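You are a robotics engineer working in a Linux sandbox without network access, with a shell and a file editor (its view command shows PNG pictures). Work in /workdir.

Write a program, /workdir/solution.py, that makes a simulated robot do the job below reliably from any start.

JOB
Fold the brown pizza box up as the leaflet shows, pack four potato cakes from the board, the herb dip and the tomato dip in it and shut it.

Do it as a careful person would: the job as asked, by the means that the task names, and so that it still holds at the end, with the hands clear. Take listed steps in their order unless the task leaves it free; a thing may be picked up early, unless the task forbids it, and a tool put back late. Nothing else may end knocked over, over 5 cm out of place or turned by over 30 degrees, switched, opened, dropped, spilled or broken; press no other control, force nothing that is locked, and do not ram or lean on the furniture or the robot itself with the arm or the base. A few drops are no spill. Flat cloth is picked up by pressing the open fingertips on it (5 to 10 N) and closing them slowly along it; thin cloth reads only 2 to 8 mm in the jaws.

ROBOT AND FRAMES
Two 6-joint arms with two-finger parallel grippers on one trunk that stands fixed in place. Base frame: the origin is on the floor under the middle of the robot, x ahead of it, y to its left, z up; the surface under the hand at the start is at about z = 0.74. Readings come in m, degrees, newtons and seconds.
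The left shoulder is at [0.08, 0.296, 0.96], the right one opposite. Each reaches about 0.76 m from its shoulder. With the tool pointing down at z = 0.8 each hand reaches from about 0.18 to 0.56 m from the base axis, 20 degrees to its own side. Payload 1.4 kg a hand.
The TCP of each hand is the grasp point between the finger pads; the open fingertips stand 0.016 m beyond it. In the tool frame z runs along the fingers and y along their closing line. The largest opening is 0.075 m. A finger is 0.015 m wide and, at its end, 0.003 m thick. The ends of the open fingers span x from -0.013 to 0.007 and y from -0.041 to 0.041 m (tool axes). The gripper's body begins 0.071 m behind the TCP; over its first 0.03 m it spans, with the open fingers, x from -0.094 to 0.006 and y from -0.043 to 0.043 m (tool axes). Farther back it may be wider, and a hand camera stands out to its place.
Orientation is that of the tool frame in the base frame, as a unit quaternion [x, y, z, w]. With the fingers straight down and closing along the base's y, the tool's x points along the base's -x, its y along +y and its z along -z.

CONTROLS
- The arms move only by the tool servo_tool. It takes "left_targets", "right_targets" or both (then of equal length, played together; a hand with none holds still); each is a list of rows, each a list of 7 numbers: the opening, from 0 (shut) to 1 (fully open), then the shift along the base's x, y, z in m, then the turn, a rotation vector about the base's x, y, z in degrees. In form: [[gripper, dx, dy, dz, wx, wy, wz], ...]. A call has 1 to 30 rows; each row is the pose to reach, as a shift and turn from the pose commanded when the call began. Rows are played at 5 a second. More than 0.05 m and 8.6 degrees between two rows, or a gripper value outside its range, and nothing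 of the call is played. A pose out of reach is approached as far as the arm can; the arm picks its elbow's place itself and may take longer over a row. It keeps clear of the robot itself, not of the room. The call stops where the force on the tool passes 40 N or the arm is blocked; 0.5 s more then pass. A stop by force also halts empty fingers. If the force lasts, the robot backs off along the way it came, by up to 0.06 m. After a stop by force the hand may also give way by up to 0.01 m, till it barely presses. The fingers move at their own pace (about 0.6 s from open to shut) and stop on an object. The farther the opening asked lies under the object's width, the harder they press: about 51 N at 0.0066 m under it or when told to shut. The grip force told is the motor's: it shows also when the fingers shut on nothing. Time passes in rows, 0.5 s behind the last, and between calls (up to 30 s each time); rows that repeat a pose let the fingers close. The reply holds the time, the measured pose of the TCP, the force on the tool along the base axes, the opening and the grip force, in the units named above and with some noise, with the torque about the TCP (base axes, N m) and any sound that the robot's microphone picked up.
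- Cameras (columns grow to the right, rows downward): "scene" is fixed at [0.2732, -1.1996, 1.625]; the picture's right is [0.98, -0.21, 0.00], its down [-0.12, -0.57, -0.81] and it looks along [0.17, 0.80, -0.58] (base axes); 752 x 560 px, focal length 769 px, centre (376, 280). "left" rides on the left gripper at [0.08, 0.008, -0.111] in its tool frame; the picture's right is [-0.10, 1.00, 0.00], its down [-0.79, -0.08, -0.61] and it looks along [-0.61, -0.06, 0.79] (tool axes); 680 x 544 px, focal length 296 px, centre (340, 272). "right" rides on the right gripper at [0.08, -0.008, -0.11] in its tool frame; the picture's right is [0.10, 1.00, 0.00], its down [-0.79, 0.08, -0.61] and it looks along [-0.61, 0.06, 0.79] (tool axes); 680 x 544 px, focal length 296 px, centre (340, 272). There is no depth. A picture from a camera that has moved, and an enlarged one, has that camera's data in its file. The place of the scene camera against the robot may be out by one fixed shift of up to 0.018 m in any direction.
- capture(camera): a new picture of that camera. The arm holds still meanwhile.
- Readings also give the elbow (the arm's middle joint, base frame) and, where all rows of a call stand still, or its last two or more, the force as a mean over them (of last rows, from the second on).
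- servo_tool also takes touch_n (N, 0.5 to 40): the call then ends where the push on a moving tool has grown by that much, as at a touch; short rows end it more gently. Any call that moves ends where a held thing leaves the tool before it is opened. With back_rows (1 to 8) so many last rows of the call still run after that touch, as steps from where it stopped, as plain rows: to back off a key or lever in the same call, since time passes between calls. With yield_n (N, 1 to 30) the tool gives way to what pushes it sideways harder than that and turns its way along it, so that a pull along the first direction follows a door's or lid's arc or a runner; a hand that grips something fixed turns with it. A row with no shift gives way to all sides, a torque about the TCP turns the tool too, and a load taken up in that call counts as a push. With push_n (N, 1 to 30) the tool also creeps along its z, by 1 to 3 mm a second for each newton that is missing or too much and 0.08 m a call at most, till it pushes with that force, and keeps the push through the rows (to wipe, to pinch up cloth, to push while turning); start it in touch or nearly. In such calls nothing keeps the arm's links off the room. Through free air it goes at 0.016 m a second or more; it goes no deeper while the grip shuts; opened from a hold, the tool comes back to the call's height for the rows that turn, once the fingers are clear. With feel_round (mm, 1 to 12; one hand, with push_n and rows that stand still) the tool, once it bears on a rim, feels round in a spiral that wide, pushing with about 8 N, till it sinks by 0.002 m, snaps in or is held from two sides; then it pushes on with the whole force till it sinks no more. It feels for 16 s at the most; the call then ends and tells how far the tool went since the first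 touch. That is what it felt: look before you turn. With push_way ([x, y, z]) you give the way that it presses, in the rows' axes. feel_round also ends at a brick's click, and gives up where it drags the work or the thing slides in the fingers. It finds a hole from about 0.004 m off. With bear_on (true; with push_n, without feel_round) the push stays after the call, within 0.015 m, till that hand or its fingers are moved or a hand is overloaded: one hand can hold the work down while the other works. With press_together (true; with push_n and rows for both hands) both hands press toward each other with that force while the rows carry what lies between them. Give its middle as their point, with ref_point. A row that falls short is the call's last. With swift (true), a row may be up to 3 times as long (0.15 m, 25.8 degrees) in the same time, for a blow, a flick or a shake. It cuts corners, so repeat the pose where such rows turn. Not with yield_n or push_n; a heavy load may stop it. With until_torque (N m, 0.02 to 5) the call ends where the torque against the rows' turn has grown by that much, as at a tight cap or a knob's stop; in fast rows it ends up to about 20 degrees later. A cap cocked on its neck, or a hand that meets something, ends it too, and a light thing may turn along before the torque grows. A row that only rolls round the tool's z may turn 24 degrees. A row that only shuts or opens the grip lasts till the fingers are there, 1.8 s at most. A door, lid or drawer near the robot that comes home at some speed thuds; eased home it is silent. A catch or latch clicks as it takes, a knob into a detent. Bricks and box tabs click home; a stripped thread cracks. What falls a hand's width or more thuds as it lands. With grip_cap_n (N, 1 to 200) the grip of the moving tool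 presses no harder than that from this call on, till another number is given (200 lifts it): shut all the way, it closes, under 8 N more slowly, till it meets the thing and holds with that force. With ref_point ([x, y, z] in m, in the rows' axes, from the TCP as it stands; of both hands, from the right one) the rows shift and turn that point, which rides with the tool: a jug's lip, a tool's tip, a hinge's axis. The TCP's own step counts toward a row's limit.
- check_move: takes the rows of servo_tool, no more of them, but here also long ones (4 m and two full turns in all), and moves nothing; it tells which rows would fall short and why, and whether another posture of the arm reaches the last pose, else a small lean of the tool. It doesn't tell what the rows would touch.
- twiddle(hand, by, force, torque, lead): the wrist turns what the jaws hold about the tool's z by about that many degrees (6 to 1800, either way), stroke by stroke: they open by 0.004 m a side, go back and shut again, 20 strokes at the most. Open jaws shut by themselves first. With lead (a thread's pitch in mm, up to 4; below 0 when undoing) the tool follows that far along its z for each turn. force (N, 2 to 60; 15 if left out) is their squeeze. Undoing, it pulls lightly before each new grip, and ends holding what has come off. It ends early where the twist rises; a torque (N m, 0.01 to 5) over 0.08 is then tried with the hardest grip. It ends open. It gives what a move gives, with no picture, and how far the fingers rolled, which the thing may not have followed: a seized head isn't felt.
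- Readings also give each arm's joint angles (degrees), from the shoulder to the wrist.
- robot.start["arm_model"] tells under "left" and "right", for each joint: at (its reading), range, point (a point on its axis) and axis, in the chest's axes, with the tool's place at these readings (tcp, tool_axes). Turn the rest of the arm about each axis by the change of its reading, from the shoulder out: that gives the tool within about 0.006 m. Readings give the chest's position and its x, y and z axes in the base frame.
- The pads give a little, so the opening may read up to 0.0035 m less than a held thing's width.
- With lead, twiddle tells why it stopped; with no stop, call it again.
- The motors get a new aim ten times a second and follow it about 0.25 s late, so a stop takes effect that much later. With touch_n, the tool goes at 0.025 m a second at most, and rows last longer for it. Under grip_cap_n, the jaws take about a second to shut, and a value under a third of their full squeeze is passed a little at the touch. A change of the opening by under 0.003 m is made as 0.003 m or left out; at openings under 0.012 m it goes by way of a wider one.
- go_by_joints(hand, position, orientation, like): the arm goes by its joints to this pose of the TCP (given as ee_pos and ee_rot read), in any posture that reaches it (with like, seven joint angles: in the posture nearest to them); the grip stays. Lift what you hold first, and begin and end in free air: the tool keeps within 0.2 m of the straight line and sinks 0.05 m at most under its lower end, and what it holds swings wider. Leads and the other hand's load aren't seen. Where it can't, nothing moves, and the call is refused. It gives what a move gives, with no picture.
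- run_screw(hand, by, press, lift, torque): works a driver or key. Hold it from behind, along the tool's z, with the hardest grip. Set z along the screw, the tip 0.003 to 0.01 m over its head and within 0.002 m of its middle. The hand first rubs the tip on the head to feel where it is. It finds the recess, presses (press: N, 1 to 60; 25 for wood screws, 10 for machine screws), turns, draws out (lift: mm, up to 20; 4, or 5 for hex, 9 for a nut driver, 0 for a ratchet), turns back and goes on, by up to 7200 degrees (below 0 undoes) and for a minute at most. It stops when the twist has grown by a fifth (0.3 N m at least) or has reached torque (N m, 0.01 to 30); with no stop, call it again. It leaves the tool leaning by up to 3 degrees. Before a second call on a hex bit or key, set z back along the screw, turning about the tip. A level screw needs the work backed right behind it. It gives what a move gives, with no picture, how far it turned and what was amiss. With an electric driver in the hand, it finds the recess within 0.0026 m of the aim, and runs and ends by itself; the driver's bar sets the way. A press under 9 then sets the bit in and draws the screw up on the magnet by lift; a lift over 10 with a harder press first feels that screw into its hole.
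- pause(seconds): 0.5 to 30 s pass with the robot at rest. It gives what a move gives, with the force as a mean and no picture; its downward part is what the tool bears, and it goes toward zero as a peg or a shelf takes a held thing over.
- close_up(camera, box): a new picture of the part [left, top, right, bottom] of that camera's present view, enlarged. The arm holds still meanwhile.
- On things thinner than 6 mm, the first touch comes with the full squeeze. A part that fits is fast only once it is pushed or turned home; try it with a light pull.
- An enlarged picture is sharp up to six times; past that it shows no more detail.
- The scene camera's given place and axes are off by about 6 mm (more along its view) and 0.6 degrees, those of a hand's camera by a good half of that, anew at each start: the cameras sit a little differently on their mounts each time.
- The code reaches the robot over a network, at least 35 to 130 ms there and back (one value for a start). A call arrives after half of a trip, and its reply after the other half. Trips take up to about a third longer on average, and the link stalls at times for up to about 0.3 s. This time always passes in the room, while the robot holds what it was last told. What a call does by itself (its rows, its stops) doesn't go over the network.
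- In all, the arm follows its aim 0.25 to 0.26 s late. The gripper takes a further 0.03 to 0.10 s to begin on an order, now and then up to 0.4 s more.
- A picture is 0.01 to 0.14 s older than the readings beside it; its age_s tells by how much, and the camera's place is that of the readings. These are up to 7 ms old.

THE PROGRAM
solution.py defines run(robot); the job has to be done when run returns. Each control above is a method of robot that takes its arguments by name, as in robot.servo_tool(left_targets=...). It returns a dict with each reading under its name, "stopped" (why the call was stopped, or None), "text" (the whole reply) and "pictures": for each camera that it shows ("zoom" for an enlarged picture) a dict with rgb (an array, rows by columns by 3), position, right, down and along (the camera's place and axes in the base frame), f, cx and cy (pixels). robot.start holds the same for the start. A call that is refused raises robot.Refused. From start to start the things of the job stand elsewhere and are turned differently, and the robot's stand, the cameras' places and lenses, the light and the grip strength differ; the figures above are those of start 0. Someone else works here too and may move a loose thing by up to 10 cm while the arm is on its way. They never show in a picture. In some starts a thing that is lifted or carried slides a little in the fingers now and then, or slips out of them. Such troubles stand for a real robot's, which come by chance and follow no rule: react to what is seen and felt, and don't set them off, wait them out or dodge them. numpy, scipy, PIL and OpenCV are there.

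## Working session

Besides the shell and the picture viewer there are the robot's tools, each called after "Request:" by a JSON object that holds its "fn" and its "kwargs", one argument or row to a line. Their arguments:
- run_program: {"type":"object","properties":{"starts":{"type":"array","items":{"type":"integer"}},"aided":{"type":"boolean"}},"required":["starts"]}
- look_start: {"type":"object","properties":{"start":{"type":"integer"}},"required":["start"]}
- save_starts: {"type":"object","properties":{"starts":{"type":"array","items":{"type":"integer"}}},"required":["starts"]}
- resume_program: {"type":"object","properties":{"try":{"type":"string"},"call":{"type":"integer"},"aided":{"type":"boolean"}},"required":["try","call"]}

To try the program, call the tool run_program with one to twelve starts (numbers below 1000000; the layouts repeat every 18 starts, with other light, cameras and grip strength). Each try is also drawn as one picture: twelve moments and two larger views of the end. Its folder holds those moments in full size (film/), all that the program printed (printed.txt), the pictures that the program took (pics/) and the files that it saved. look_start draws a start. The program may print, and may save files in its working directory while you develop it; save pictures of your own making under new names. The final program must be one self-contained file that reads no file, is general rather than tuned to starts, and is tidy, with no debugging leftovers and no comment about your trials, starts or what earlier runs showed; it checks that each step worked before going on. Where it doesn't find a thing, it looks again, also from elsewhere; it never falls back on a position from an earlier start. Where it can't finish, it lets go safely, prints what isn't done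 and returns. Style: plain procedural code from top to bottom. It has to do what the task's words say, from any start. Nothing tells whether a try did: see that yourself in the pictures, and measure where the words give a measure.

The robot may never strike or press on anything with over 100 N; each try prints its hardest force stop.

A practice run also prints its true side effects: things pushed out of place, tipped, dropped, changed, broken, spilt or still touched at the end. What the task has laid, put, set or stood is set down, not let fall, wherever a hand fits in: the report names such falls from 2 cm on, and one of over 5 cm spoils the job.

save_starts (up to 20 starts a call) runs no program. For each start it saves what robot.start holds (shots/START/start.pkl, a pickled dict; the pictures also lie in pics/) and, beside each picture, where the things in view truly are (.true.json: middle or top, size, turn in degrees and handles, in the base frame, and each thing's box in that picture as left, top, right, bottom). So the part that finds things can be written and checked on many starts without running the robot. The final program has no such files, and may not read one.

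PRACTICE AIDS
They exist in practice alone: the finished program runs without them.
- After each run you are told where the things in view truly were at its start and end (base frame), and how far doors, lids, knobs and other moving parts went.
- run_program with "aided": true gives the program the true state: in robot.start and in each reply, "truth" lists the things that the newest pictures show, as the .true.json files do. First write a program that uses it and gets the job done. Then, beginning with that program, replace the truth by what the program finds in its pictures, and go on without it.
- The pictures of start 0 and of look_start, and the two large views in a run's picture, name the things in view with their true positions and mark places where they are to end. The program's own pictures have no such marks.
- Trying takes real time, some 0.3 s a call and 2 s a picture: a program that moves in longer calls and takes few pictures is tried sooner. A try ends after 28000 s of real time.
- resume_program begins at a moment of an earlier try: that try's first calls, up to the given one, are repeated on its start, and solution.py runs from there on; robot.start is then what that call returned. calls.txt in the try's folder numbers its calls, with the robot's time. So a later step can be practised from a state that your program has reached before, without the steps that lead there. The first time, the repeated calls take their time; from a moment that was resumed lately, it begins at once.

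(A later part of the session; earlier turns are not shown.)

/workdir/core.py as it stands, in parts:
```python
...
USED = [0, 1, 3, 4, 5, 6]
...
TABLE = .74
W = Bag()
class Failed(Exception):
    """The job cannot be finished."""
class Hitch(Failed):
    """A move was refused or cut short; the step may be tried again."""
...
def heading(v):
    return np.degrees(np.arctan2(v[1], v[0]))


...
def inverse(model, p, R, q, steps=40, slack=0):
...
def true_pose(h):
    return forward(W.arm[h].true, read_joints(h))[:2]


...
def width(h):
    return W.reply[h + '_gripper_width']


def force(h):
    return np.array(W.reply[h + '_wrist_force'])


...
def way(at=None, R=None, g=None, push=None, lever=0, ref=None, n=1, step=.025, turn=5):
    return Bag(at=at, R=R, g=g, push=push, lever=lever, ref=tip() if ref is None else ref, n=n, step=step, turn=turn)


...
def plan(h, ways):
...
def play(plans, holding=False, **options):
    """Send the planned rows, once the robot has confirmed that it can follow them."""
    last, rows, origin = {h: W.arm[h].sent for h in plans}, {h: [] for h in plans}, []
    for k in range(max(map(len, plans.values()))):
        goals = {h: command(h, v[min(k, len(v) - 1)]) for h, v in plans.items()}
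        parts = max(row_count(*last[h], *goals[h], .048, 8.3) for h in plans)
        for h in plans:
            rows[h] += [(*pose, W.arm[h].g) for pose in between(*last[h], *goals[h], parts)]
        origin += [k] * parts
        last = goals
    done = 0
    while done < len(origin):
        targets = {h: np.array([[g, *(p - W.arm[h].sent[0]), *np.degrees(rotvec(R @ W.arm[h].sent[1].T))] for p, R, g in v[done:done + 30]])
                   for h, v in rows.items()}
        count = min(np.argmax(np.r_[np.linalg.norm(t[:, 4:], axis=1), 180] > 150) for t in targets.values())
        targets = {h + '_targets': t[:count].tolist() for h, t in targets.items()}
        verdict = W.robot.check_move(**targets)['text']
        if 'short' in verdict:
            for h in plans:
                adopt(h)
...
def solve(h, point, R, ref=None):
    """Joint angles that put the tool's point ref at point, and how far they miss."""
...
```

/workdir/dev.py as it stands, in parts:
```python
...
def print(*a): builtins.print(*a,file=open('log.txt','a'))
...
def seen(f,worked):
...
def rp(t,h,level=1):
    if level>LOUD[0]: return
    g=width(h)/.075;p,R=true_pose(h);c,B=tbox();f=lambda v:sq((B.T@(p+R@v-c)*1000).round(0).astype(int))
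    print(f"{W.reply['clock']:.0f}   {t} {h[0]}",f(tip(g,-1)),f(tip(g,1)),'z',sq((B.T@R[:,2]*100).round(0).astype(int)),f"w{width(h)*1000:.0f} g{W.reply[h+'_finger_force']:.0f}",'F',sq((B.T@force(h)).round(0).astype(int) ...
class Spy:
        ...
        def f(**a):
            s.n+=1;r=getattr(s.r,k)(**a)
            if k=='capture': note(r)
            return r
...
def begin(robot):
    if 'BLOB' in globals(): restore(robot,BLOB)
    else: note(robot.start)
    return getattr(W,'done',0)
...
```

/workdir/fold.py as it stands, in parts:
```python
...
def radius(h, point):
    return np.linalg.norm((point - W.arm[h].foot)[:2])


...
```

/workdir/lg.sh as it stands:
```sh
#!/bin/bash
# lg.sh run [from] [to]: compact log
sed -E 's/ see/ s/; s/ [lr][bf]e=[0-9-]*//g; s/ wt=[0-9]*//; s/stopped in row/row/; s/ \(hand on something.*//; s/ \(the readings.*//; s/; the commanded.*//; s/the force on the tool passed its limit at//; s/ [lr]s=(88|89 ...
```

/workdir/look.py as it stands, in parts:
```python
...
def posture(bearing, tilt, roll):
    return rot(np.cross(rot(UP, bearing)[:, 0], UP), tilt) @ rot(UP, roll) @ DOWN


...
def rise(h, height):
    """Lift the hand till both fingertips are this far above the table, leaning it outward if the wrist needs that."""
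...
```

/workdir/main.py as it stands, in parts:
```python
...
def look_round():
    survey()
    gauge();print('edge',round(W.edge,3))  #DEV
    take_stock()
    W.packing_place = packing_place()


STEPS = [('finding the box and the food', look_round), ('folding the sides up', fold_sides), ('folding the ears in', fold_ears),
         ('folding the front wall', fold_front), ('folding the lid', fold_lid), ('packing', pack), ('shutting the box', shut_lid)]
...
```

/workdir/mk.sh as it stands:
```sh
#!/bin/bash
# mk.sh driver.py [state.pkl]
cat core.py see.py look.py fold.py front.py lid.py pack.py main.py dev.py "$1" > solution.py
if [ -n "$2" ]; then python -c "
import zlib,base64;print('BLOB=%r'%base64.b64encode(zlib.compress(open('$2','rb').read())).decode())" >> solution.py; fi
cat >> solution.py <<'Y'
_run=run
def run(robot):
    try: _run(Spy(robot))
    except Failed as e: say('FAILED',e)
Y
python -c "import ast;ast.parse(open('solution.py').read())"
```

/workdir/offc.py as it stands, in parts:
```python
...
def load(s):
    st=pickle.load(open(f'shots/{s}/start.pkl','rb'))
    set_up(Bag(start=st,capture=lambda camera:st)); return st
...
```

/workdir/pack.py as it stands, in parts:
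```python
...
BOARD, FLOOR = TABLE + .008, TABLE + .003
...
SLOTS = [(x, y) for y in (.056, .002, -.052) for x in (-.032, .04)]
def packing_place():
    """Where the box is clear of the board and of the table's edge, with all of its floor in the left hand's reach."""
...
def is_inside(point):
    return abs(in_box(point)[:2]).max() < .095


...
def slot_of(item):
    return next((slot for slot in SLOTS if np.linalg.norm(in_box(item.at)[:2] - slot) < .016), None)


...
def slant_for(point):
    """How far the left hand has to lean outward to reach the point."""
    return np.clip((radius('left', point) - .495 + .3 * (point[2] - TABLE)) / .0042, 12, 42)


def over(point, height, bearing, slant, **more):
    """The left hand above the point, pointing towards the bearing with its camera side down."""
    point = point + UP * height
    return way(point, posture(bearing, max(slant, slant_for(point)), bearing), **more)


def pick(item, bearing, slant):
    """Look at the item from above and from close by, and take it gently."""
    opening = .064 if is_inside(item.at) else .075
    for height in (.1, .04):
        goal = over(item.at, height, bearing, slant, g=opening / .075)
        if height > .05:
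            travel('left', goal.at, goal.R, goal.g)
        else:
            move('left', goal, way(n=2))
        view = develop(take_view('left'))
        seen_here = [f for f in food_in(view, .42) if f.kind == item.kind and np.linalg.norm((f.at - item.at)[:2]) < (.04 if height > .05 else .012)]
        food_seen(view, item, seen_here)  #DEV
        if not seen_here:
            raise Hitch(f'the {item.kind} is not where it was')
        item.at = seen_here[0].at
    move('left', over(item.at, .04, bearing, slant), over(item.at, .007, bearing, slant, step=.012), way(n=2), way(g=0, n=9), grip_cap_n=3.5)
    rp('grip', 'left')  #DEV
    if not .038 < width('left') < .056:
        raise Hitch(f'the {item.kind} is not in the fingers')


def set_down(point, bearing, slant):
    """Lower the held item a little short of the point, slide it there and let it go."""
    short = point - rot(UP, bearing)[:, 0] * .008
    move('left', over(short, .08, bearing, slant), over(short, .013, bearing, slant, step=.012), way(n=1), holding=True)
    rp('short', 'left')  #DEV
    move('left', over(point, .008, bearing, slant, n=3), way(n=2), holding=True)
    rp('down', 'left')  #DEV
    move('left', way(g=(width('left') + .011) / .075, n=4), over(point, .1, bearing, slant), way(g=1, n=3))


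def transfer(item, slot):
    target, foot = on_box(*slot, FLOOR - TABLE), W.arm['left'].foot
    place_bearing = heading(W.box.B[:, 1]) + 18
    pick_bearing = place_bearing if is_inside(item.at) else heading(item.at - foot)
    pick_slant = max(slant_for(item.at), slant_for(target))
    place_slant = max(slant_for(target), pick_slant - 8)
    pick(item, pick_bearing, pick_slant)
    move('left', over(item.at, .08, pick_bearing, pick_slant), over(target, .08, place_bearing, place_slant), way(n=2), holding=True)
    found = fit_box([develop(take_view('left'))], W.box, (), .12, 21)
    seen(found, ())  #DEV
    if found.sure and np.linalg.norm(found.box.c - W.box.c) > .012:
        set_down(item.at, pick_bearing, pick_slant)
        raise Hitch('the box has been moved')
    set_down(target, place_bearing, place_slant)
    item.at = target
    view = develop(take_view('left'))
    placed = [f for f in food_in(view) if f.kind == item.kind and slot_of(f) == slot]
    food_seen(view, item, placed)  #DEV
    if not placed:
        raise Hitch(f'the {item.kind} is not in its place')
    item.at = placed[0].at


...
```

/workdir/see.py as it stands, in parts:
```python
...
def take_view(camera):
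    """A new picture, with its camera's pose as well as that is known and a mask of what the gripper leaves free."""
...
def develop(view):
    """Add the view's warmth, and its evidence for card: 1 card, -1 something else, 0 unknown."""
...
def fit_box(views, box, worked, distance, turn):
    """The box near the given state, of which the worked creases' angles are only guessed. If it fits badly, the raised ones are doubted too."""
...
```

Request:
{"fn": "resume_program", "kwargs": {
  "try": "093_start11",
  "call": 1132
}}

```text
start 11: the program ran to its end; ended at 1655 s after 36 calls; force stops 0; side effects: potato cake is still touched; picture: runs/095_start11/film.png
truly, at the start (base frame, m): brown pizza box middle [0.523, -0.252, 0.741], turned 150.0 degrees; potato cake middle [0.617, 0.015, 0.758], turned -104.0 degrees; brown pizza box inside top [0.522, -0.254, 0.743], turned 150.0 degrees; potato cake middle [0.551, 0.121, 0.758], turned 106.0 degrees; potato cake middle [0.636, 0.099, 0.758], turned -34.0 degrees; potato cake middle [0.533, 0.037, 0.758], turned 36.0 degrees; herb dip middle [0.444, 0.058, 0.761], turned 76.0 degrees; tomato dip middle [0.465, 0.142, 0.761], turned 76.0 degrees; brown pizza box right side middle [0.418, -0.191, 0.741], turned to 0.0 degrees (shut 90.0, open 0.0); brown pizza box right front ear middle [0.482, -0.081, 0.741], turned to -0.0 degrees (shut 90.0, open 0.0); brown pizza box right back ear middle [0.354, -0.301, 0.741], turned to 0.0 degrees (shut 90.0, open 0.0); brown pizza box right lid wing middle [0.299, -0.414, 0.741], turned to 0.0 degrees (shut 90.0, open 0.0); board middle [0.54, 0.079, 0.744], turned 76.0 degrees; brown pizza box front wall middle [0.587, -0.142, 0.741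], turned to -0.0 degrees (shut 90.0, open 0.0); brown pizza box back wall middle [0.459, -0.362, 0.741], turned to -0.0 degrees (shut 90.0, open 0.0)
truly, at the end (base frame, m): brown pizza box middle [0.366, -0.105, 0.741], turned -180.0 degrees; potato cake middle [0.489, 0.025, 0.825], turned 84.0 degrees; brown pizza box inside top [0.366, -0.107, 0.743], turned -180.0 degrees; potato cake middle [0.617, 0.015, 0.758], turned -104.0 degrees; potato cake middle [0.636, 0.099, 0.758], turned -34.0 degrees; potato cake middle [0.533, 0.037, 0.758], turned 36.0 degrees; herb dip middle [0.329, -0.164, 0.756], turned 37.0 degrees; tomato dip middle [0.402, -0.161, 0.756], turned 27.0 degrees; board middle [0.54, 0.079, 0.744], turned 76.0 degrees; brown pizza box wall top middle [0.365, -0.007, 0.793], turned to 83.6 degrees (shut 90.0, open 0.0); brown pizza box front wall middle [0.365, -0.004, 0.767], turned to 89.5 degrees (shut 90.0, open 0.0); brown pizza box inner wall middle [0.365, -0.011, 0.768], turned to 95.6 degrees (shut 90.0, open 0.0); brown pizza box left side middle [0.463, -0.105, 0.767], turned to 88.9 degrees (shut 90.0, open 0.0); brown pizza box lid flap middle [0.368, -0.414, 0.885], turned to 69.1 degrees (shut 90.0, open 0.0); brown pizza box left back ear middle [0.435, -0.206, 0.768], turned to 84.9 degrees (shut 90.0, open 0.0); brown pizza box right lid wing middle [0.275, -0.328, 0.835], turned to 90.5 degrees (shut 90.0, open 0.0)
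truly, parts that move: brown pizza box right side turns from 90 (shut) to 0 (open) degrees: 0 at the start, 0 to 0 on the way, 0 at the end; brown pizza box right front ear turns from 90 (shut) to 0 (open) degrees: -0 at the start, -0 to -0 on the way, -0 at the end; brown pizza box right back ear turns from 90 (shut) to 0 (open) degrees: 0 at the start, 0 to 0 on the way, 0 at the end; brown pizza box right lid wing turns from 90 (shut) to 0 (open) degrees: 0 at the start, 0 to 90.5 on the way, 90.5 at the end; brown pizza box front wall turns from 90 (shut) to 0 (open) degrees: -0 at the start, -0 to 89.5 on the way, 89.5 at the end; brown pizza box back wall turns from 90 (shut) to 0 (open) degrees: -0 at the start, -0 to -0 on the way, -0 at the end; brown pizza box lid flap turns from 90 (shut) to 0 (open) degrees: 69.1 at the start, 69.1 to 69.1 on the way, 69.1 at the end; brown pizza box wall top turns from 90 (shut) to 0 (open) degrees: 83.6 at the start, 83.6 to 83.6 on the way, 83.6 at the end
FAILED x
```

```bash
cd /workdir; W=220 ./lg.sh 095
```

```text
  food 1135 cake box -188,-225 err  worth 0.84
1630.2 move [ 0.1 -0.4  0.2  0.8  0.1 -0.4] [-3.  1.  3.] [-8.8  3.6 -0.2] 0.0749
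  food 1138 cake box -190,-224 err  worth 0.77
1636.1 move [ 0.1  0.9 -1.4  0.1  0.2 -0.3] [ 2. -0. -2.] [ 3.3 -1.5  1.7] 0.0437
1636   grip l -182,-206,13 -196,-247,13 z -21,7,-98 w44 g2 F -3,2,2 b -1,0 
1637.2 pause [ 0.1  0.9 -1.4  0.1  0.2 -0.3] [ 2. -0. -2.] [ 3.7 -1.5  0.5] 0.0437
1638.2 pause [ 0.1  0.9 -1.4  0.1  0.2 -0.3] [ 2. -0. -2.] [ 4.7 -1.9  1.8] 0.0437
1639.3 pause [ 0.1  1.6 -2.8  1.   0.2 -0.4] [ 2. -0. -2.] [ 4.5 -1.7  1.1] 0.0437
1640.2 row0 [ 0.1  1.1 -0.3 -0.7  0.2 -0.4] [ 1.  0. -8.] [ 6.9 -2.6 -1.6] 0.0437
1641.2 pause [ 0.1 -1.4  1.1 -0.8  0.3 -0.4] [ 3. -1.  8.] [-9.5  3.4 -0.8] 0.0437
1642.1 row1 [ 0.   2.  -1.2 -0.4  0.2 -0.4] [  1.  -0. -13.] [ 8.4 -3.7 -2.1] 0.0437
1643.1 pause [ 0.   1.2  0.2 -0.6  0.1 -0.4] [ -1.   1. -11.] [ 2.6 -2.  -2.5] 0.0437
1644.0 row2 [-0.   0.9 -0.4 -1.1  0.2 -0.4] [ 5. -1. -5.] [ 6.5 -2.2 -0.5] 0.0437
1645.1 pause [ 0.   0.6 -0.5 -0.7  0.2 -0.4] [ 4. -1. -2.] [ 6.5 -1.8 -0.1] 0.0437
1645.9 row3 [-0.2  1.2 -0.1  0.2  0.1  0.2] [ -2.   3. -11.] [ 9.3 -3.8 -1. ] 0.0437
1647.0 pause [ 0.2  1.1 -0.4  0.2 -0.2 -0.1] [-3. -2. -8.] [ 9.  -3.6 -0.8] 0.0437
1647.9 row4 [ 0.3  0.3  0.7 -0.2 -0.1  0. ] [-4. -1. -6.] [ 9.7 -4.4 -0.8] 0.0437
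1649.0 pause [ 0.3  0.1  0.9 -0.7 -0.2 -0.2] [-3. -2. -5.] [ 9.2 -3.6 -1.1] 0.0437
1650.0 row5 [ 0.4  0.5  0.5 -0.3 -0.  -0.2] [-3. -2. -7.] [ 8.2 -3.8 -0.9] 0.0437
1651.1 pause [ 0.4  0.5  0.4 -0.3 -0.1 -0.3] [-3. -2. -6.] [ 6.4 -2.9 -1. ] 0.0437
1651.9 row6 [-0.1  0.8 -0.1  0.2 -0.1 -0. ] [-1.  2. -7.] [ 8.3 -4.4 -0.4] 0.0437
1653.0 pause [ 0.2  0.5  0.6 -0.4 -0.3 -0.3] [-3. -1. -7.] [ 9.  -4.5 -0.7] 0.0437
1653.8 row7 [ 0.1  0.6  0.5 -0.2 -0.1  0. ] [-3.  1. -7.] [ 9.1 -4.9 -0.3] 0.0437
1654.9 pause [ 0.2  0.5  0.6 -0.3 -0.3 -0.3] [-3. -1. -7.] [ 8.4 -4.  -0.1] 0.0437
clock: 1654.9
left_ee_pos: [0.4878, 0.0352, 0.8308]
left_ee_rot: [0.364, 0.924, -0.054, 0.105]
left_wrist_force: [8.4, -4.0, -0.1]
left_mean force: [8.81, -5.29, -0.31]
left_ft_torque: [0.05, 0.06, 0.02]
left_gripper_width: 0.0437
left_finger_force: 3.3
left_joint angles: [31.4, 56.8, 0.0, 53.7, 56.5, 86.0, -11.2]
left_elbow: [0.266, 0.174, 1.104]
right_ee_pos: [0.2261, -0.5261, 0.9616]
right_ee_rot: [0.455, 0.889, 0.019, -0.047]
right_wrist_force: [0.8, 0.3, 0.4]
right_mean force: [0.22, -0.58, -0.08]
right_ft_torque: [0.0, -0.03, 0.02]
right_gripper_width: 0.0
right_finger_force: 46.1
right_joint angles: [-53.5, 16.9, 0.0, 90.6, 78.3, 90.4, 0.7]
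right_elbow: [0.118, -0.3779, 1.2131]
chest position: [-0.0001, -0.0002, 0.96]
chest axes: [[1.0, 0.0, 0.0], [0.0, 1.0, 0.0], [0.0, 0.0, 1.0]]
FAILED x
```

```bash
cd /workdir; cat > e9.py <<'E'
HIDE+=['ear','wall','side','wing','flap']
LOUD[0]=0
_move=move
def st(t):
    a=W.arm['left'];p,R=true_pose('left');q=np.array(W.reply['left_joint angles'])[USED]
    T=[GAUGE[0]@t['centre']+GAUGE[1] for t in W.reply.get('truth',[]) if 'cake' in t['name']]
    c=min(T,key=lambda c:np.linalg.norm(c-p)) if T else p
    cq=inverse(a.told,*a.sent,a.q)[0]
    print(f"{W.reply['clock']:.1f}",t,'q',q[1:4],'cmd',cq[1:4].round(1),'tcp',(p*1000).round(),'cake',((c-p)*1000).round(),force('left'))
def move(h,*ways,**o):
    if o.get('holding') and len(ways)==3 and ways[0].step==.025 and ways[1].step==.025:
        rows=plan(h,ways)
        for k in range(0,15,3):
            try: play({h:rows[k:k+3]},**o)
            except Hitch as e: print(e);st('hitch');rows=rows
            else: st(f'part{k}')
            for j in range(3): W.reply=W.robot.pause(seconds=.5);st('  pause')
        raise Failed('x')
    else:
        _move(h,*ways,**o);st('move')
def run(robot):
    begin(robot)
    item=min([f for f in W.food if slot_of(f) is None],key=lambda f:radius('left',f.at))
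    transfer(item,SLOTS[2])
E
./mk.sh e9.py runs/093_start11/st1132.pkl
```

```text
(no output)
```

Request:
{"fn": "resume_program", "kwargs": {
  "try": "093_start11",
  "call": 1132,
  "aided": true
}}

```text
start 11: the program ran to its end; ended at 1658 s after 33 calls; force stops 0; side effects: potato cake is still touched; picture: runs/096_start11/film.png
truly, at the start (base frame, m): brown pizza box middle [0.523, -0.252, 0.741], turned 150.0 degrees; potato cake middle [0.617, 0.015, 0.758], turned -104.0 degrees; brown pizza box inside top [0.522, -0.254, 0.743], turned 150.0 degrees; potato cake middle [0.551, 0.121, 0.758], turned 106.0 degrees; potato cake middle [0.636, 0.099, 0.758], turned -34.0 degrees; potato cake middle [0.533, 0.037, 0.758], turned 36.0 degrees; herb dip middle [0.444, 0.058, 0.761], turned 76.0 degrees; tomato dip middle [0.465, 0.142, 0.761], turned 76.0 degrees; brown pizza box right side middle [0.418, -0.191, 0.741], turned to 0.0 degrees (shut 90.0, open 0.0); brown pizza box right front ear middle [0.482, -0.081, 0.741], turned to -0.0 degrees (shut 90.0, open 0.0); brown pizza box right back ear middle [0.354, -0.301, 0.741], turned to 0.0 degrees (shut 90.0, open 0.0); brown pizza box right lid wing middle [0.299, -0.414, 0.741], turned to 0.0 degrees (shut 90.0, open 0.0); board middle [0.54, 0.079, 0.744], turned 76.0 degrees; brown pizza box front wall middle [0.587, -0.142, 0.741], turned to -0.0 degrees (shut 90.0, open 0.0); brown pizza box back wall middle [0.459, -0.362, 0.741], turned to -0.0 degrees (shut 90.0, open 0.0)
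truly, at the end (base frame, m): brown pizza box middle [0.366, -0.105, 0.741], turned -180.0 degrees; potato cake middle [0.398, -0.109, 0.833], turned 54.0 degrees; brown pizza box inside top [0.366, -0.107, 0.743], turned -180.0 degrees; potato cake middle [0.617, 0.015, 0.758], turned -104.0 degrees; potato cake middle [0.636, 0.099, 0.758], turned -34.0 degrees; potato cake middle [0.533, 0.037, 0.758], turned 36.0 degrees; herb dip middle [0.329, -0.164, 0.756], turned 37.0 degrees; tomato dip middle [0.402, -0.161, 0.756], turned 27.0 degrees; brown pizza box left side middle [0.463, -0.105, 0.767], turned to 88.9 degrees (shut 90.0, open 0.0); brown pizza box wall top middle [0.365, -0.007, 0.793], turned to 83.6 degrees (shut 90.0, open 0.0); brown pizza box inner wall middle [0.365, -0.011, 0.768], turned to 95.6 degrees (shut 90.0, open 0.0); brown pizza box front wall middle [0.365, -0.004, 0.767], turned to 89.5 degrees (shut 90.0, open 0.0); brown pizza box left back ear middle [0.435, -0.206, 0.768], turned to 84.9 degrees (shut 90.0, open 0.0); brown pizza box right side middle [0.269, -0.106, 0.767], turned to 90.1 degrees (shut 90.0, open 0.0); brown pizza box back wall middle [0.366, -0.229, 0.755], turned to 31.1 degrees (shut 90.0, open 0.0); brown pizza box right back ear middle [0.298, -0.205, 0.767], turned to 88.8 degrees (shut 90.0, open 0.0)
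truly, parts that move: brown pizza box right side turns from 90 (shut) to 0 (open) degrees: 0 at the start, 0 to 90.1 on the way, 90.1 at the end; brown pizza box right front ear turns from 90 (shut) to 0 (open) degrees: -0 at the start, -0 to -0 on the way, -0 at the end; brown pizza box right back ear turns from 90 (shut) to 0 (open) degrees: 0 at the start, 0 to 88.8 on the way, 88.8 at the end; brown pizza box right lid wing turns from 90 (shut) to 0 (open) degrees: 0 at the start, 0 to 90.5 on the way, 90.5 at the end; brown pizza box front wall turns from 90 (shut) to 0 (open) degrees: -0 at the start, -0 to 89.5 on the way, 89.5 at the end; brown pizza box back wall turns from 90 (shut) to 0 (open) degrees: -0 at the start, -0 to 31.1 on the way, 31.1 at the end; brown pizza box lid flap turns from 90 (shut) to 0 (open) degrees: 69.1 at the start, 69.1 to 69.1 on the way, 69.1 at the end; brown pizza box wall top turns from 90 (shut) to 0 (open) degrees: 83.6 at the start, 83.6 to 83.6 on the way, 83.6 at the end
FAILED x
```

```bash
cd /workdir; W=220 ./lg.sh 096
```

```text
1630.2 move q [69.9 34.4 65.1] cmd [71.2 33.9 64.7] tcp [567. 124. 807.] cake [  5.  -3. -49.] [-6.2  2.7  0.1]
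1636.0 move q [79.5 24.4 67.3] cmd [80.  23.6 68.3] tcp [570. 123. 766.] cake [ 1. -1. -8.] [-1.2  0.3  1.8]
1637.3 part0 q [62.9 40.3 61.7] cmd [61.5 41.2 61.7] tcp [573. 123. 844.] cake [-20.   6. -34.] [ 2.2 -0.7 -0.5]
1638.3   pause q [60.9 41.6 61.8] cmd [61.5 41.2 61.7] tcp [571. 124. 855.] cake [-12.   2. -29.] [-10.7   3.2  -1.4]
1639.4   pause q [60.8 41.8 61.7] cmd [61.5 41.2 61.7] tcp [571. 123. 855.] cake [ 9. -5. -7.] [-9.5  3.3 -1.4]
1640.5   pause q [60.7 41.9 61.6] cmd [61.5 41.2 61.7] tcp [571. 123. 855.] cake [ 9. -5. -7.] [-7.6  2.8 -1.3]
1641.7 part3 q [58.5 50.7 58.3] cmd [56.2 51.6 56.9] tcp [526.  67. 834.] cake [ 9. -6. -8.] [ 9.5 -5.3 -0.3]
1642.8   pause q [58.1 50.9 57.7] cmd [56.2 51.6 56.9] tcp [527.  65. 837.] cake [ 9. -5. -7.] [ 9.3 -3.8 -0.9]
1643.8   pause q [58.  50.9 57.7] cmd [56.2 51.6 56.9] tcp [527.  65. 837.] cake [ 9. -5. -7.] [ 8.6 -4.1 -0.9]
1644.9   pause q [58.  50.9 57.7] cmd [56.2 51.6 56.9] tcp [527.  65. 837.] cake [ 9. -5. -7.] [ 9.2 -4.3 -0.5]
1646.2 part6 q [56.7 54.1 56.6] cmd [54.9 54.2 56.1] tcp [488.  11. 834.] cake [ 8. -6. -7.] [ 9.1 -5.4  0.1]
1647.3   pause q [56.7 54.  56.6] cmd [54.9 54.2 56.1] tcp [488.  11. 834.] cake [ 7. -6. -7.] [ 8.1 -4.8 -1.2]
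1648.4   pause q [56.7 54.  56.6] cmd [54.9 54.2 56.1] tcp [488.  11. 834.] cake [ 7. -6. -7.] [ 7.8 -4.8 -0.9]
1649.4   pause q [56.6 54.1 56.6] cmd [54.9 54.2 56.1] tcp [488.  11. 834.] cake [ 7. -6. -7.] [ 7.1 -5.  -0.1]
1650.7 part9 q [57.9 50.1 58.5] cmd [59.4 48.8 59.6] tcp [454. -47. 842.] cake [ 5. -7. -7.] [-8.4  6.  -1.2]
1651.8   pause q [58.1 50.  59. ] cmd [59.4 48.8 59.6] tcp [452. -47. 840.] cake [ 6. -6. -7.] [-7.7  6.7 -1.8]
1652.8   pause q [58.1 50.  59. ] cmd [59.4 48.8 59.6] tcp [452. -47. 840.] cake [ 6. -7. -7.] [-7.4  6.5 -1.3]
1653.9   pause q [58.1 50.  59. ] cmd [59.4 48.8 59.6] tcp [452. -47. 840.] cake [ 6. -7. -7.] [-7.4  6.4 -0.8]
1655.1 part12 q [64.1 37.9 64.7] cmd [65.9 36.3 66.2] tcp [ 417. -105.  842.] cake [ 4. -6. -7.] [-7.4  7.1 -0.9]
1656.2   pause q [64.4 37.7 65.6] cmd [65.9 36.3 66.2] tcp [ 414. -103.  839.] cake [ 4. -6. -6.] [-8.4  9.3 -1.5]
1657.3   pause q [64.4 37.7 65.6] cmd [65.9 36.3 66.2] tcp [ 414. -103.  839.] cake [ 4. -6. -6.] [-7.4  8.3 -1.3]
1658.3   pause q [64.5 37.7 65.6] cmd [65.9 36.3 66.2] tcp [ 414. -103.  839.] cake [ 4. -6. -6.] [-7.4  7.8  0. ]
FAILED x
```

```bash
cd /workdir; cat > t21.py <<'E'
exec(open('offc.py').read());load(11)
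a=W.arm['left'];print(a.told.points.round(3))
for z in (.752,.83):
  print('z',z,' slant',[0,12,18,24,30,36,42,48])
  for r in (.42,.46,.5,.52,.54,.56,.58,.6,.62,.64):
    p=np.r_[a.foot[:2]+r*np.array([.6,-.8]),z];b=heading(p-a.foot)
    o=[]
    for s in (0,12,18,24,30,36,42,48):
        q,m=solve('left',p,posture(b,s,b));o.append(f'{q[2]:3.0f}' if m<.001 else '  -')
    print(r,*o)
E
python t21.py
```

```text
[[0.06  0.3   0.919]
 [0.077 0.311 0.96 ]
 [0.168 0.368 1.201]
 [0.38  0.503 1.195]
 [0.414 0.525 1.122]
 [0.381 0.504 1.086]]
z 0.752  slant [0, 12, 18, 24, 30, 36, 42, 48]
0.42  74  95 103 112 119 127 133 139
0.46  53  80  90  99 108 115 122 128
0.5   -  61  75  86  95 104 111 117
0.52   -  49  65  78  88  97 105 112
0.54   -  28  54  69  80  90  99 106
0.56   -   -  38  58  72  83  92  99
0.58   -   -   -  44  62  74  84  93
0.6   -   -   -   -  50  65  76  85
0.62   -   -   -   -  30  53  67  77
0.64   -   -   -   -   -  37  56  68
z 0.83  slant [0, 12, 18, 24, 30, 36, 42, 48]
0.42  67  88  98 106 114 122 129 136
0.46  42  73  84  94 103 111 119 126
0.5   -  52  67  80  90  99 108 115
0.52   -  36  57  71  83  93 102 109
0.54   -   -  43  62  75  86  95 103
0.56   -   -   -  50  66  78  88  97
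0.58   -   -   -  31  55  69  81  90
0.6   -   -   -   -  40  59  72  83
0.62   -   -   -   -   -  46  63  75
0.64   -   -   -   -   -  21  51  65
```

```bash
cd /workdir; python - <<'E'
s=open('pack.py').read()
s=s.replace('''    """How far the left hand has to lean outward to reach the point."""
    return np.clip((radius('left', point) - .495 + .3 * (point[2] - TABLE)) / .0042, 12, 42)''','''    """How far the left hand has to lean outward to reach the point with its elbow still well bent; a stretched arm is unsteady."""
    return np.clip((radius('left', point) - .464 + .14 * (point[2] - TABLE)) / .0042, 12, 46)''')
s=s.replace('''        item.at = seen_here[0].at
    move('left', over(item.at, .04, bearing, slant), over(item.at, .007, bearing, slant, step=.012), way(n=2), way(g=0, n=9), grip_cap_n=3.5)
    rp('grip', 'left')  #DEV
    if not .038 < width('left') < .056:
        raise Hitch(f'the {item.kind} is not in the fingers')
''','''        item.at = seen_here[0].at
    if not is_inside(item.at) and cv2.pointPolygonTest(W.board, item.at[:2].tolist(), True) < -.035:
        item.at[2] = FLOOR
    move('left', over(item.at, .04, bearing, slant), over(item.at, .007, bearing, slant, step=.012), way(n=2), way(g=0, n=9), grip_cap_n=3.5)
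    rp('grip', 'left')  #DEV
    if not holds_food():
        raise Hitch(f'the {item.kind} is not in the fingers')
''')
s=s.replace('''def pick(item''','''def holds_food():
    return W.arm['left'].g == 0 and .036 < width('left') < .056


def pick(item''')
old=s[s.index("    move('left', over(item.at, .08, pick_bearing"):s.index("    item.at = target")]
new='''    try:
        move('left', over(item.at, .08, pick_bearing, pick_slant, step=.018), over(target, .08, place_bearing, place_slant), way(n=2), holding=True)
        found = fit_box([develop(take_view('left'))], W.box, (), .12, 21)
        seen(found, ())  #DEV
        if found.sure and np.linalg.norm(found.box.c - W.box.c) > .012:
            raise Hitch('the box has been moved')
        set_down(target, place_bearing, place_slant)
    except Hitch:
        if holds_food():
            rise('left', .085)
            set_down(item.at, pick_bearing, pick_slant)
        raise
'''
s=s.replace(old,new)
s=s.replace("over(point, .1, bearing, slant), way(g=1, n=3))","over(point, .1, bearing, slant, step=.018), way(g=1, n=3))")
open('pack.py','w').write(s)
s=open('main.py').read()
s=s.replace("    W.packing_place = packing_place()\n","    W.board = cv2.convexHull(np.float32([f.at[:2] for f in W.food]))\n    W.packing_place = packing_place()\n")
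open('main.py','w').write(s)
s=open('core.py').read()
s=s.replace('''    done = 0
    while done < len(origin):''','''    stretched(plans)  #DEV
    done = 0
    while done < len(origin):''')
open('core.py','w').write(s)
E
cat >> dev.py <<'E'
import inspect
STR={}
def stretched(plans):
    for h,v in plans.items():
        e=min(r.q[2] for r in v)
        if e<42:
            n=[f.function for f in inspect.stack(0)[2:8] if f.function not in('go','move','travel','reach_over','sweep','play')][0]+h[0]
            if e<STR.get(n,99)-3: STR[n]=e;print('  elbow',n,round(e))
E
cat > e0.py <<'E'
HIDE+=['ear','wall top','inner']
_pk=pack
def pack():
    HIDE.extend(['wall','side','wing','flap'])
    try: _pk()
    finally: del HIDE[-4:]
STEPS[5]=('packing',pack)
E
./mk.sh e0.py
```

```text
(no output)
```

Request:
{"fn": "run_program", "kwargs": {
  "starts": [1,9,4,14],
  "aided": true
}}

```text
start 1: the program ran to its end; ended at 1676 s after 1172 calls; force stops 1, the hardest at 40 N; side effects: none; picture: runs/097_start1/film.png
truly, at the start (base frame, m): brown pizza box middle [0.497, -0.201, 0.741], turned -149.0 degrees; potato cake middle [0.464, 0.222, 0.758], turned 80.0 degrees; brown pizza box inside top [0.498, -0.203, 0.743], turned -149.0 degrees; potato cake middle [0.45, 0.137, 0.758], turned 150.0 degrees; potato cake middle [0.537, 0.12, 0.758], turned -70.0 degrees; potato cake middle [0.549, 0.205, 0.758], turned -140.0 degrees; herb dip middle [0.639, 0.19, 0.761], turned -100.0 degrees; tomato dip middle [0.623, 0.105, 0.761], turned -100.0 degrees; brown pizza box right front ear middle [0.327, -0.155, 0.741], turned to -0.0 degrees (shut 90.0, open 0.0); brown pizza box wall top middle [0.416, -0.068, 0.741], turned to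 -0.0 degrees (shut 90.0, open 0.0); brown pizza box inner wall middle [0.401, -0.043, 0.741], turned to 0.0 degrees (shut 90.0, open 0.0); brown pizza box front wall middle [0.431, -0.092, 0.741], turned to -0.0 degrees (shut 90.0, open 0.0); brown pizza box right side middle [0.393, -0.264, 0.741], turned to 0.0 degrees (shut 90.0, open 0.0); brown pizza box left front ear middle [0.535, -0.029, 0.741], turned to -0.0 degrees (shut 90.0, open 0.0); board middle [0.545, 0.163, 0.744], turned -100.0 degrees; brown pizza box right back ear middle [0.458, -0.373, 0.741], turned to 0.0 degrees (shut 90.0, open 0.0)
truly, at the end (base frame, m): board middle [0.545, 0.163, 0.744], turned -100.0 degrees; brown pizza box wall top middle [0.397, 0.03, 0.793], turned to 75.8 degrees (shut 90.0, open 0.0); brown pizza box front wall middle [0.397, 0.033, 0.767], turned to 89.6 degrees (shut 90.0, open 0.0); brown pizza box inner wall middle [0.397, 0.026, 0.769], turned to 103.1 degrees (shut 90.0, open 0.0); brown pizza box back wall middle [0.401, -0.171, 0.767], turned to 87.6 degrees (shut 90.0, open 0.0)
truly, parts that move: brown pizza box right front ear turns from 90 (shut) to 0 (open) degrees: -0 at the start, -1.9 to 164.4 on the way, 89.6 at the end; brown pizza box wall top turns from 90 (shut) to 0 (open) degrees: -0 at the start, -0 to 80 on the way, 75.8 at the end; brown pizza box inner wall turns from 90 (shut) to 0 (open) degrees: 0 at the start, 0 to 122 on the way, 103.1 at the end; brown pizza box front wall turns from 90 (shut) to 0 (open) degrees: -0 at the start, -0.9 to 90.6 on the way, 89.6 at the end; brown pizza box right side turns from 90 (shut) to 0 (open) degrees: 0 at the start, 0 to 124.4 on the way, 90.5 at the end; brown pizza box left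 front ear turns from 90 (shut) to 0 (open) degrees: -0 at the start, -27.8 to 162 on the way, 89.6 at the end; brown pizza box right back ear turns from 90 (shut) to 0 (open) degrees: 0 at the start, -2 to 163.6 on the way, 89.5 at the end; brown pizza box left side turns from 90 (shut) to 0 (open) degrees: 0 at the start, 0 to 148 on the way, 89.6 at the end
food 82; up 420; in 502; wall 634; wings 941; lid 994; packing 1132; box 1167;

start 9: the program ran to its end; ended at 1041 s after 681 calls; force stops 1, the hardest at 40 N; side effects: none; picture: runs/097_start9/film.png
truly, at the start (base frame, m): brown pizza box middle [0.489, -0.259, 0.741], turned 173.0 degrees; potato cake middle [0.404, 0.014, 0.758], turned 162.0 degrees; brown pizza box inside top [0.489, -0.261, 0.743], turned 173.0 degrees; potato cake middle [0.492, 0.016, 0.758], turned -58.0 degrees; potato cake middle [0.399, 0.1, 0.758], turned 92.0 degrees; potato cake middle [0.486, 0.101, 0.758], turned -128.0 degrees; herb dip middle [0.577, 0.105, 0.761], turned -88.0 degrees; tomato dip middle [0.58, 0.019, 0.761], turned -88.0 degrees; brown pizza box right side middle [0.368, -0.244, 0.741], turned to 0.0 degrees (shut 90.0, open 0.0); brown pizza box right front ear middle [0.384, -0.118, 0.741], turned to -0.0 degrees (shut 90.0, open 0.0); brown pizza box front wall middle [0.505, -0.133, 0.741], turned to -0.0 degrees (shut 90.0, open 0.0); brown pizza box right back ear middle [0.352, -0.37, 0.741], turned to 0.0 degrees (shut 90.0, open 0.0); brown pizza box wall top middle [0.509, -0.104, 0.741], turned to -0.0 degrees (shut 90.0, open 0.0); brown pizza box inner wall middle [0.512, -0.076, 0.741], turned to 0.0 degrees (shut 90.0, open 0.0); brown pizza box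 back wall middle [0.473, -0.386, 0.741], turned to -0.0 degrees (shut 90.0, open 0.0); brown pizza box left side middle [0.61, -0.275, 0.741], turned to 0.0 degrees (shut 90.0, open 0.0)
truly, at the end (base frame, m): brown pizza box middle [0.392, -0.206, 0.741], turned -180.0 degrees; brown pizza box inside top [0.392, -0.208, 0.743], turned -180.0 degrees; potato cake middle [0.492, 0.016, 0.758], turned -58.0 degrees; potato cake middle [0.399, 0.1, 0.758], turned 92.0 degrees; potato cake middle [0.486, 0.101, 0.758], turned -128.0 degrees; herb dip middle [0.577, 0.105, 0.761], turned -88.0 degrees; tomato dip middle [0.58, 0.019, 0.761], turned -88.0 degrees; brown pizza box right lid wing middle [0.28, -0.459, 0.742], turned to 0.1 degrees (shut 90.0, open 0.0); brown pizza box lid flap middle [0.393, -0.573, 0.742], turned to 0.1 degrees (shut 90.0, open 0.0); brown pizza box lid middle [0.393, -0.455, 0.741], turned to -0.0 degrees (shut 90.0, open 0.0); brown pizza box right back ear middle [0.324, -0.305, 0.768], turned to 89.2 degrees (shut 90.0, open 0.0); brown pizza box back wall middle [0.392, -0.333, 0.741], turned to 0.0 degrees (shut 90.0, open 0.0); brown pizza box left lid wing middle [0.505, -0.458, 0.742], turned to 0.2 degrees (shut 90.0, open 0.0); brown pizza box left back ear middle [0.461, -0.305, 0.768], turned to 88.0 degrees (shut 90.0, open 0.0); brown pizza box right side middle [0.295, -0.206, 0.767], turned to 88.9 degrees (shut 90.0, open 0.0); board middle [0.49, 0.059, 0.744], turned -88.0 degrees
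truly, parts that move: brown pizza box right side turns from 90 (shut) to 0 (open) degrees: 0 at the start, 0 to 129.6 on the way, 88.9 at the end; brown pizza box right front ear turns from 90 (shut) to 0 (open) degrees: -0 at the start, -0.6 to 164.5 on the way, 89.6 at the end; brown pizza box front wall turns from 90 (shut) to 0 (open) degrees: -0 at the start, -1 to 90.6 on the way, 89.5 at the end; brown pizza box right back ear turns from 90 (shut) to 0 (open) degrees: 0 at the start, -0.8 to 164.4 on the way, 89.2 at the end; brown pizza box wall top turns from 90 (shut) to 0 (open) degrees: -0 at the start, -0 to 81.2 on the way, 79.8 at the end; brown pizza box inner wall turns from 90 (shut) to 0 (open) degrees: 0 at the start, -1.3 to 122 on the way, 99.3 at the end; brown pizza box back wall turns from 90 (shut) to 0 (open) degrees: -0 at the start, -0.3 to 0.4 on the way, 0 at the end; brown pizza box left side turns from 90 (shut) to 0 (open) degrees: 0 at the start, 0 to 147.4 on the way, 88.9 at the end
food 82; up 460; in 560; FAILED left hand would fall short: row 5, 6, 7 (row 5: the arm would meet the other arm; short by 0.01 m and 4.0 degrees; no clear posture reaches the last pose from here; it does with the tool turned by [-14.0, -2.0, -4.0] degrees about the base axes)

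start 4: the program ran to its end; ended at 949 s after 670 calls; force stops 1, the hardest at 40 N; side effects: none; picture: runs/097_start4/film.png
truly, at the start (base frame, m): brown pizza box middle [0.509, -0.236, 0.741], turned 158.0 degrees; potato cake middle [0.569, 0.151, 0.758], turned -22.0 degrees; brown pizza box inside top [0.509, -0.237, 0.743], turned 158.0 degrees; potato cake middle [0.482, 0.069, 0.758], turned 48.0 degrees; potato cake middle [0.568, 0.065, 0.758], turned -92.0 degrees; potato cake middle [0.482, 0.155, 0.758], turned 118.0 degrees; herb dip middle [0.391, 0.071, 0.761], turned 88.0 degrees; tomato dip middle [0.394, 0.157, 0.761], turned 88.0 degrees; brown pizza box right side middle [0.396, -0.189, 0.741], turned to 0.0 degrees (shut 90.0, open 0.0); brown pizza box right front ear middle [0.445, -0.071, 0.741], turned to -0.0 degrees (shut 90.0, open 0.0); brown pizza box right back ear middle [0.348, -0.306, 0.741], turned to 0.0 degrees (shut 90.0, open 0.0); brown pizza box front wall middle [0.558, -0.118, 0.741], turned to -0.0 degrees (shut 90.0, open 0.0); board middle [0.48, 0.111, 0.744], turned 88.0 degrees; brown pizza box wall top middle [0.569, -0.091, 0.741], turned to -0.0 degrees (shut 90.0, open 0.0); brown pizza box back wall middle [0.461, -0.353, 0.741], turned to -0.0 degrees (shut 90.0, open 0.0); brown pizza box inner wall middle [0.58, -0.065, 0.741], turned to 0.0 degrees (shut 90.0, open 0.0)
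truly, at the end (base frame, m): brown pizza box middle [0.388, -0.195, 0.741], turned -180.0 degrees; potato cake middle [0.569, 0.151, 0.758], turned -22.0 degrees; brown pizza box inside top [0.388, -0.197, 0.743], turned -180.0 degrees; potato cake middle [0.482, 0.069, 0.758], turned 48.0 degrees; potato cake middle [0.568, 0.065, 0.758], turned -92.0 degrees; potato cake middle [0.482, 0.155, 0.758], turned 118.0 degrees; herb dip middle [0.391, 0.071, 0.761], turned 88.0 degrees; tomato dip middle [0.394, 0.157, 0.761], turned 88.0 degrees; brown pizza box inner wall middle [0.388, -0.085, 0.798], turned to 71.2 degrees (shut 90.0, open 0.0); brown pizza box right front ear middle [0.317, -0.096, 0.77], turned to 88.0 degrees (shut 90.0, open 0.0); brown pizza box wall top middle [0.387, -0.062, 0.785], turned to 34.0 degrees (shut 90.0, open 0.0); brown pizza box front wall middle [0.387, -0.078, 0.762], turned to 52.1 degrees (shut 90.0, open 0.0); brown pizza box right side middle [0.289, -0.196, 0.767], turned to 82.9 degrees (shut 90.0, open 0.0); brown pizza box left front ear middle [0.456, -0.096, 0.768], turned to 88.4 degrees (shut 90.0, open 0.0); brown pizza box left side middle [0.486, -0.194, 0.767], turned to 87.9 degrees (shut 90.0, open 0.0); brown pizza box right back ear middle [0.318, -0.294, 0.77], turned to 88.7 degrees (shut 90.0, open 0.0)
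truly, parts that move: brown pizza box right side turns from 90 (shut) to 0 (open) degrees: 0 at the start, 0 to 124.4 on the way, 82.9 at the end; brown pizza box right front ear turns from 90 (shut) to 0 (open) degrees: -0 at the start, -0.9 to 163.5 on the way, 88 at the end; brown pizza box right back ear turns from 90 (shut) to 0 (open) degrees: 0 at the start, -0.7 to 164.5 on the way, 88.7 at the end; brown pizza box front wall turns from 90 (shut) to 0 (open) degrees: -0 at the start, -1 to 90.7 on the way, 52.1 at the end; brown pizza box wall top turns from 90 (shut) to 0 (open) degrees: -0 at the start, -0 to 60.8 on the way, 34 at the end; brown pizza box back wall turns from 90 (shut) to 0 (open) degrees: -0 at the start, -0.1 to 0.4 on the way, 0.1 at the end; brown pizza box inner wall turns from 90 (shut) to 0 (open) degrees: 0 at the start, 0 to 121.6 on the way, 71.2 at the end; brown pizza box lid flap turns from 90 (shut) to 0 (open) degrees: 0 at the start, 0 to 0 on the way, 0 at the end
food 79; up 444; in 526; FAILED left hand would fall short: row 1, 2, 3, 4, 5, 6 (row 1: the arm would meet the other arm; short by 0.015 m and 6.0 degrees; no clear posture reaches the last pose from here; it does with the tool turned by [-14.0, -1.0, -4.0] degrees about the base axes)

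start 14: the program ran to its end; ended at 979 s after 648 calls; force stops 0; side effects: none; picture: runs/097_start14/film.png
truly, at the start (base frame, m): brown pizza box middle [0.469, -0.301, 0.741], turned 172.0 degrees; potato cake middle [0.533, 0.119, 0.758], turned 144.0 degrees; brown pizza box inside top [0.469, -0.303, 0.743], turned 172.0 degrees; potato cake middle [0.448, 0.109, 0.758], turned -146.0 degrees; potato cake middle [0.528, 0.205, 0.758], turned 4.0 degrees; potato cake middle [0.442, 0.197, 0.758], turned 74.0 degrees; herb dip middle [0.541, 0.028, 0.761], turned -176.0 degrees; tomato dip middle [0.455, 0.021, 0.761], turned -176.0 degrees; board middle [0.491, 0.112, 0.744], turned -176.0 degrees; brown pizza box right front ear middle [0.365, -0.159, 0.741], turned to -0.0 degrees (shut 90.0, open 0.0); brown pizza box right side middle [0.348, -0.285, 0.741], turned to 0.0 degrees (shut 90.0, open 0.0); brown pizza box inner wall middle [0.494, -0.118, 0.741], turned to 0.0 degrees (shut 90.0, open 0.0); brown pizza box wall top middle [0.49, -0.147, 0.741], turned to -0.0 degrees (shut 90.0, open 0.0); brown pizza box front wall middle [0.486, -0.175, 0.741], turned to -0.0 degrees (shut 90.0, open 0.0); brown pizza box right back ear middle [0.332, -0.411, 0.741], turned to 0.0 degrees (shut 90.0, open 0.0)
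truly, at the end (base frame, m): brown pizza box middle [0.389, -0.201, 0.741], turned -178.0 degrees; potato cake middle [0.533, 0.119, 0.758], turned 144.0 degrees; brown pizza box inside top [0.389, -0.203, 0.743], turned -178.0 degrees; potato cake middle [0.448, 0.109, 0.758], turned -146.0 degrees; potato cake middle [0.528, 0.205, 0.758], turned 4.0 degrees; potato cake middle [0.442, 0.197, 0.758], turned 74.0 degrees; herb dip middle [0.541, 0.028, 0.761], turned -176.0 degrees; tomato dip middle [0.455, 0.021, 0.761], turned -176.0 degrees; brown pizza box wall top middle [0.386, -0.103, 0.793], turned to 79.7 degrees (shut 90.0, open 0.0); brown pizza box inner wall middle [0.386, -0.107, 0.769], turned to 99.3 degrees (shut 90.0, open 0.0); brown pizza box front wall middle [0.386, -0.099, 0.767], turned to 89.5 degrees (shut 90.0, open 0.0); brown pizza box right side middle [0.292, -0.204, 0.767], turned to 88.9 degrees (shut 90.0, open 0.0); brown pizza box left front ear middle [0.454, -0.101, 0.768], turned to 89.6 degrees (shut 90.0, open 0.0); brown pizza box left side middle [0.486, -0.198, 0.767], turned to 88.9 degrees (shut 90.0, open 0.0); brown pizza box right back ear middle [0.324, -0.302, 0.768], turned to 89.3 degrees (shut 90.0, open 0.0); brown pizza box right lid wing middle [0.285, -0.457, 0.742], turned to 0.1 degrees (shut 90.0, open 0.0)
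truly, parts that move: brown pizza box right front ear turns from 90 (shut) to 0 (open) degrees: -0 at the start, -1.2 to 164.9 on the way, 89.6 at the end; brown pizza box right side turns from 90 (shut) to 0 (open) degrees: 0 at the start, 0 to 113.8 on the way, 88.9 at the end; brown pizza box inner wall turns from 90 (shut) to 0 (open) degrees: 0 at the start, -1.4 to 121.9 on the way, 99.3 at the end; brown pizza box wall top turns from 90 (shut) to 0 (open) degrees: -0 at the start, -0 to 81.1 on the way, 79.7 at the end; brown pizza box front wall turns from 90 (shut) to 0 (open) degrees: -0 at the start, -1 to 90.6 on the way, 89.5 at the end; brown pizza box right back ear turns from 90 (shut) to 0 (open) degrees: 0 at the start, -1.3 to 89.6 on the way, 89.3 at the end; brown pizza box right lid wing turns from 90 (shut) to 0 (open) degrees: 0 at the start, 0 to 0.1 on the way, 0.1 at the end; brown pizza box lid turns from 90 (shut) to 0 (open) degrees: 0 at the start, -0.1 to 0.2 on the way, 0.2 at the end
food 79; up 427; in 527; FAILED left hand would fall short: row 2, 3, 4, 5, 6 (row 2: the arm would meet the other arm; short by 0.013 m and 6.0 degrees; another posture of the arm reaches the last pose)
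```

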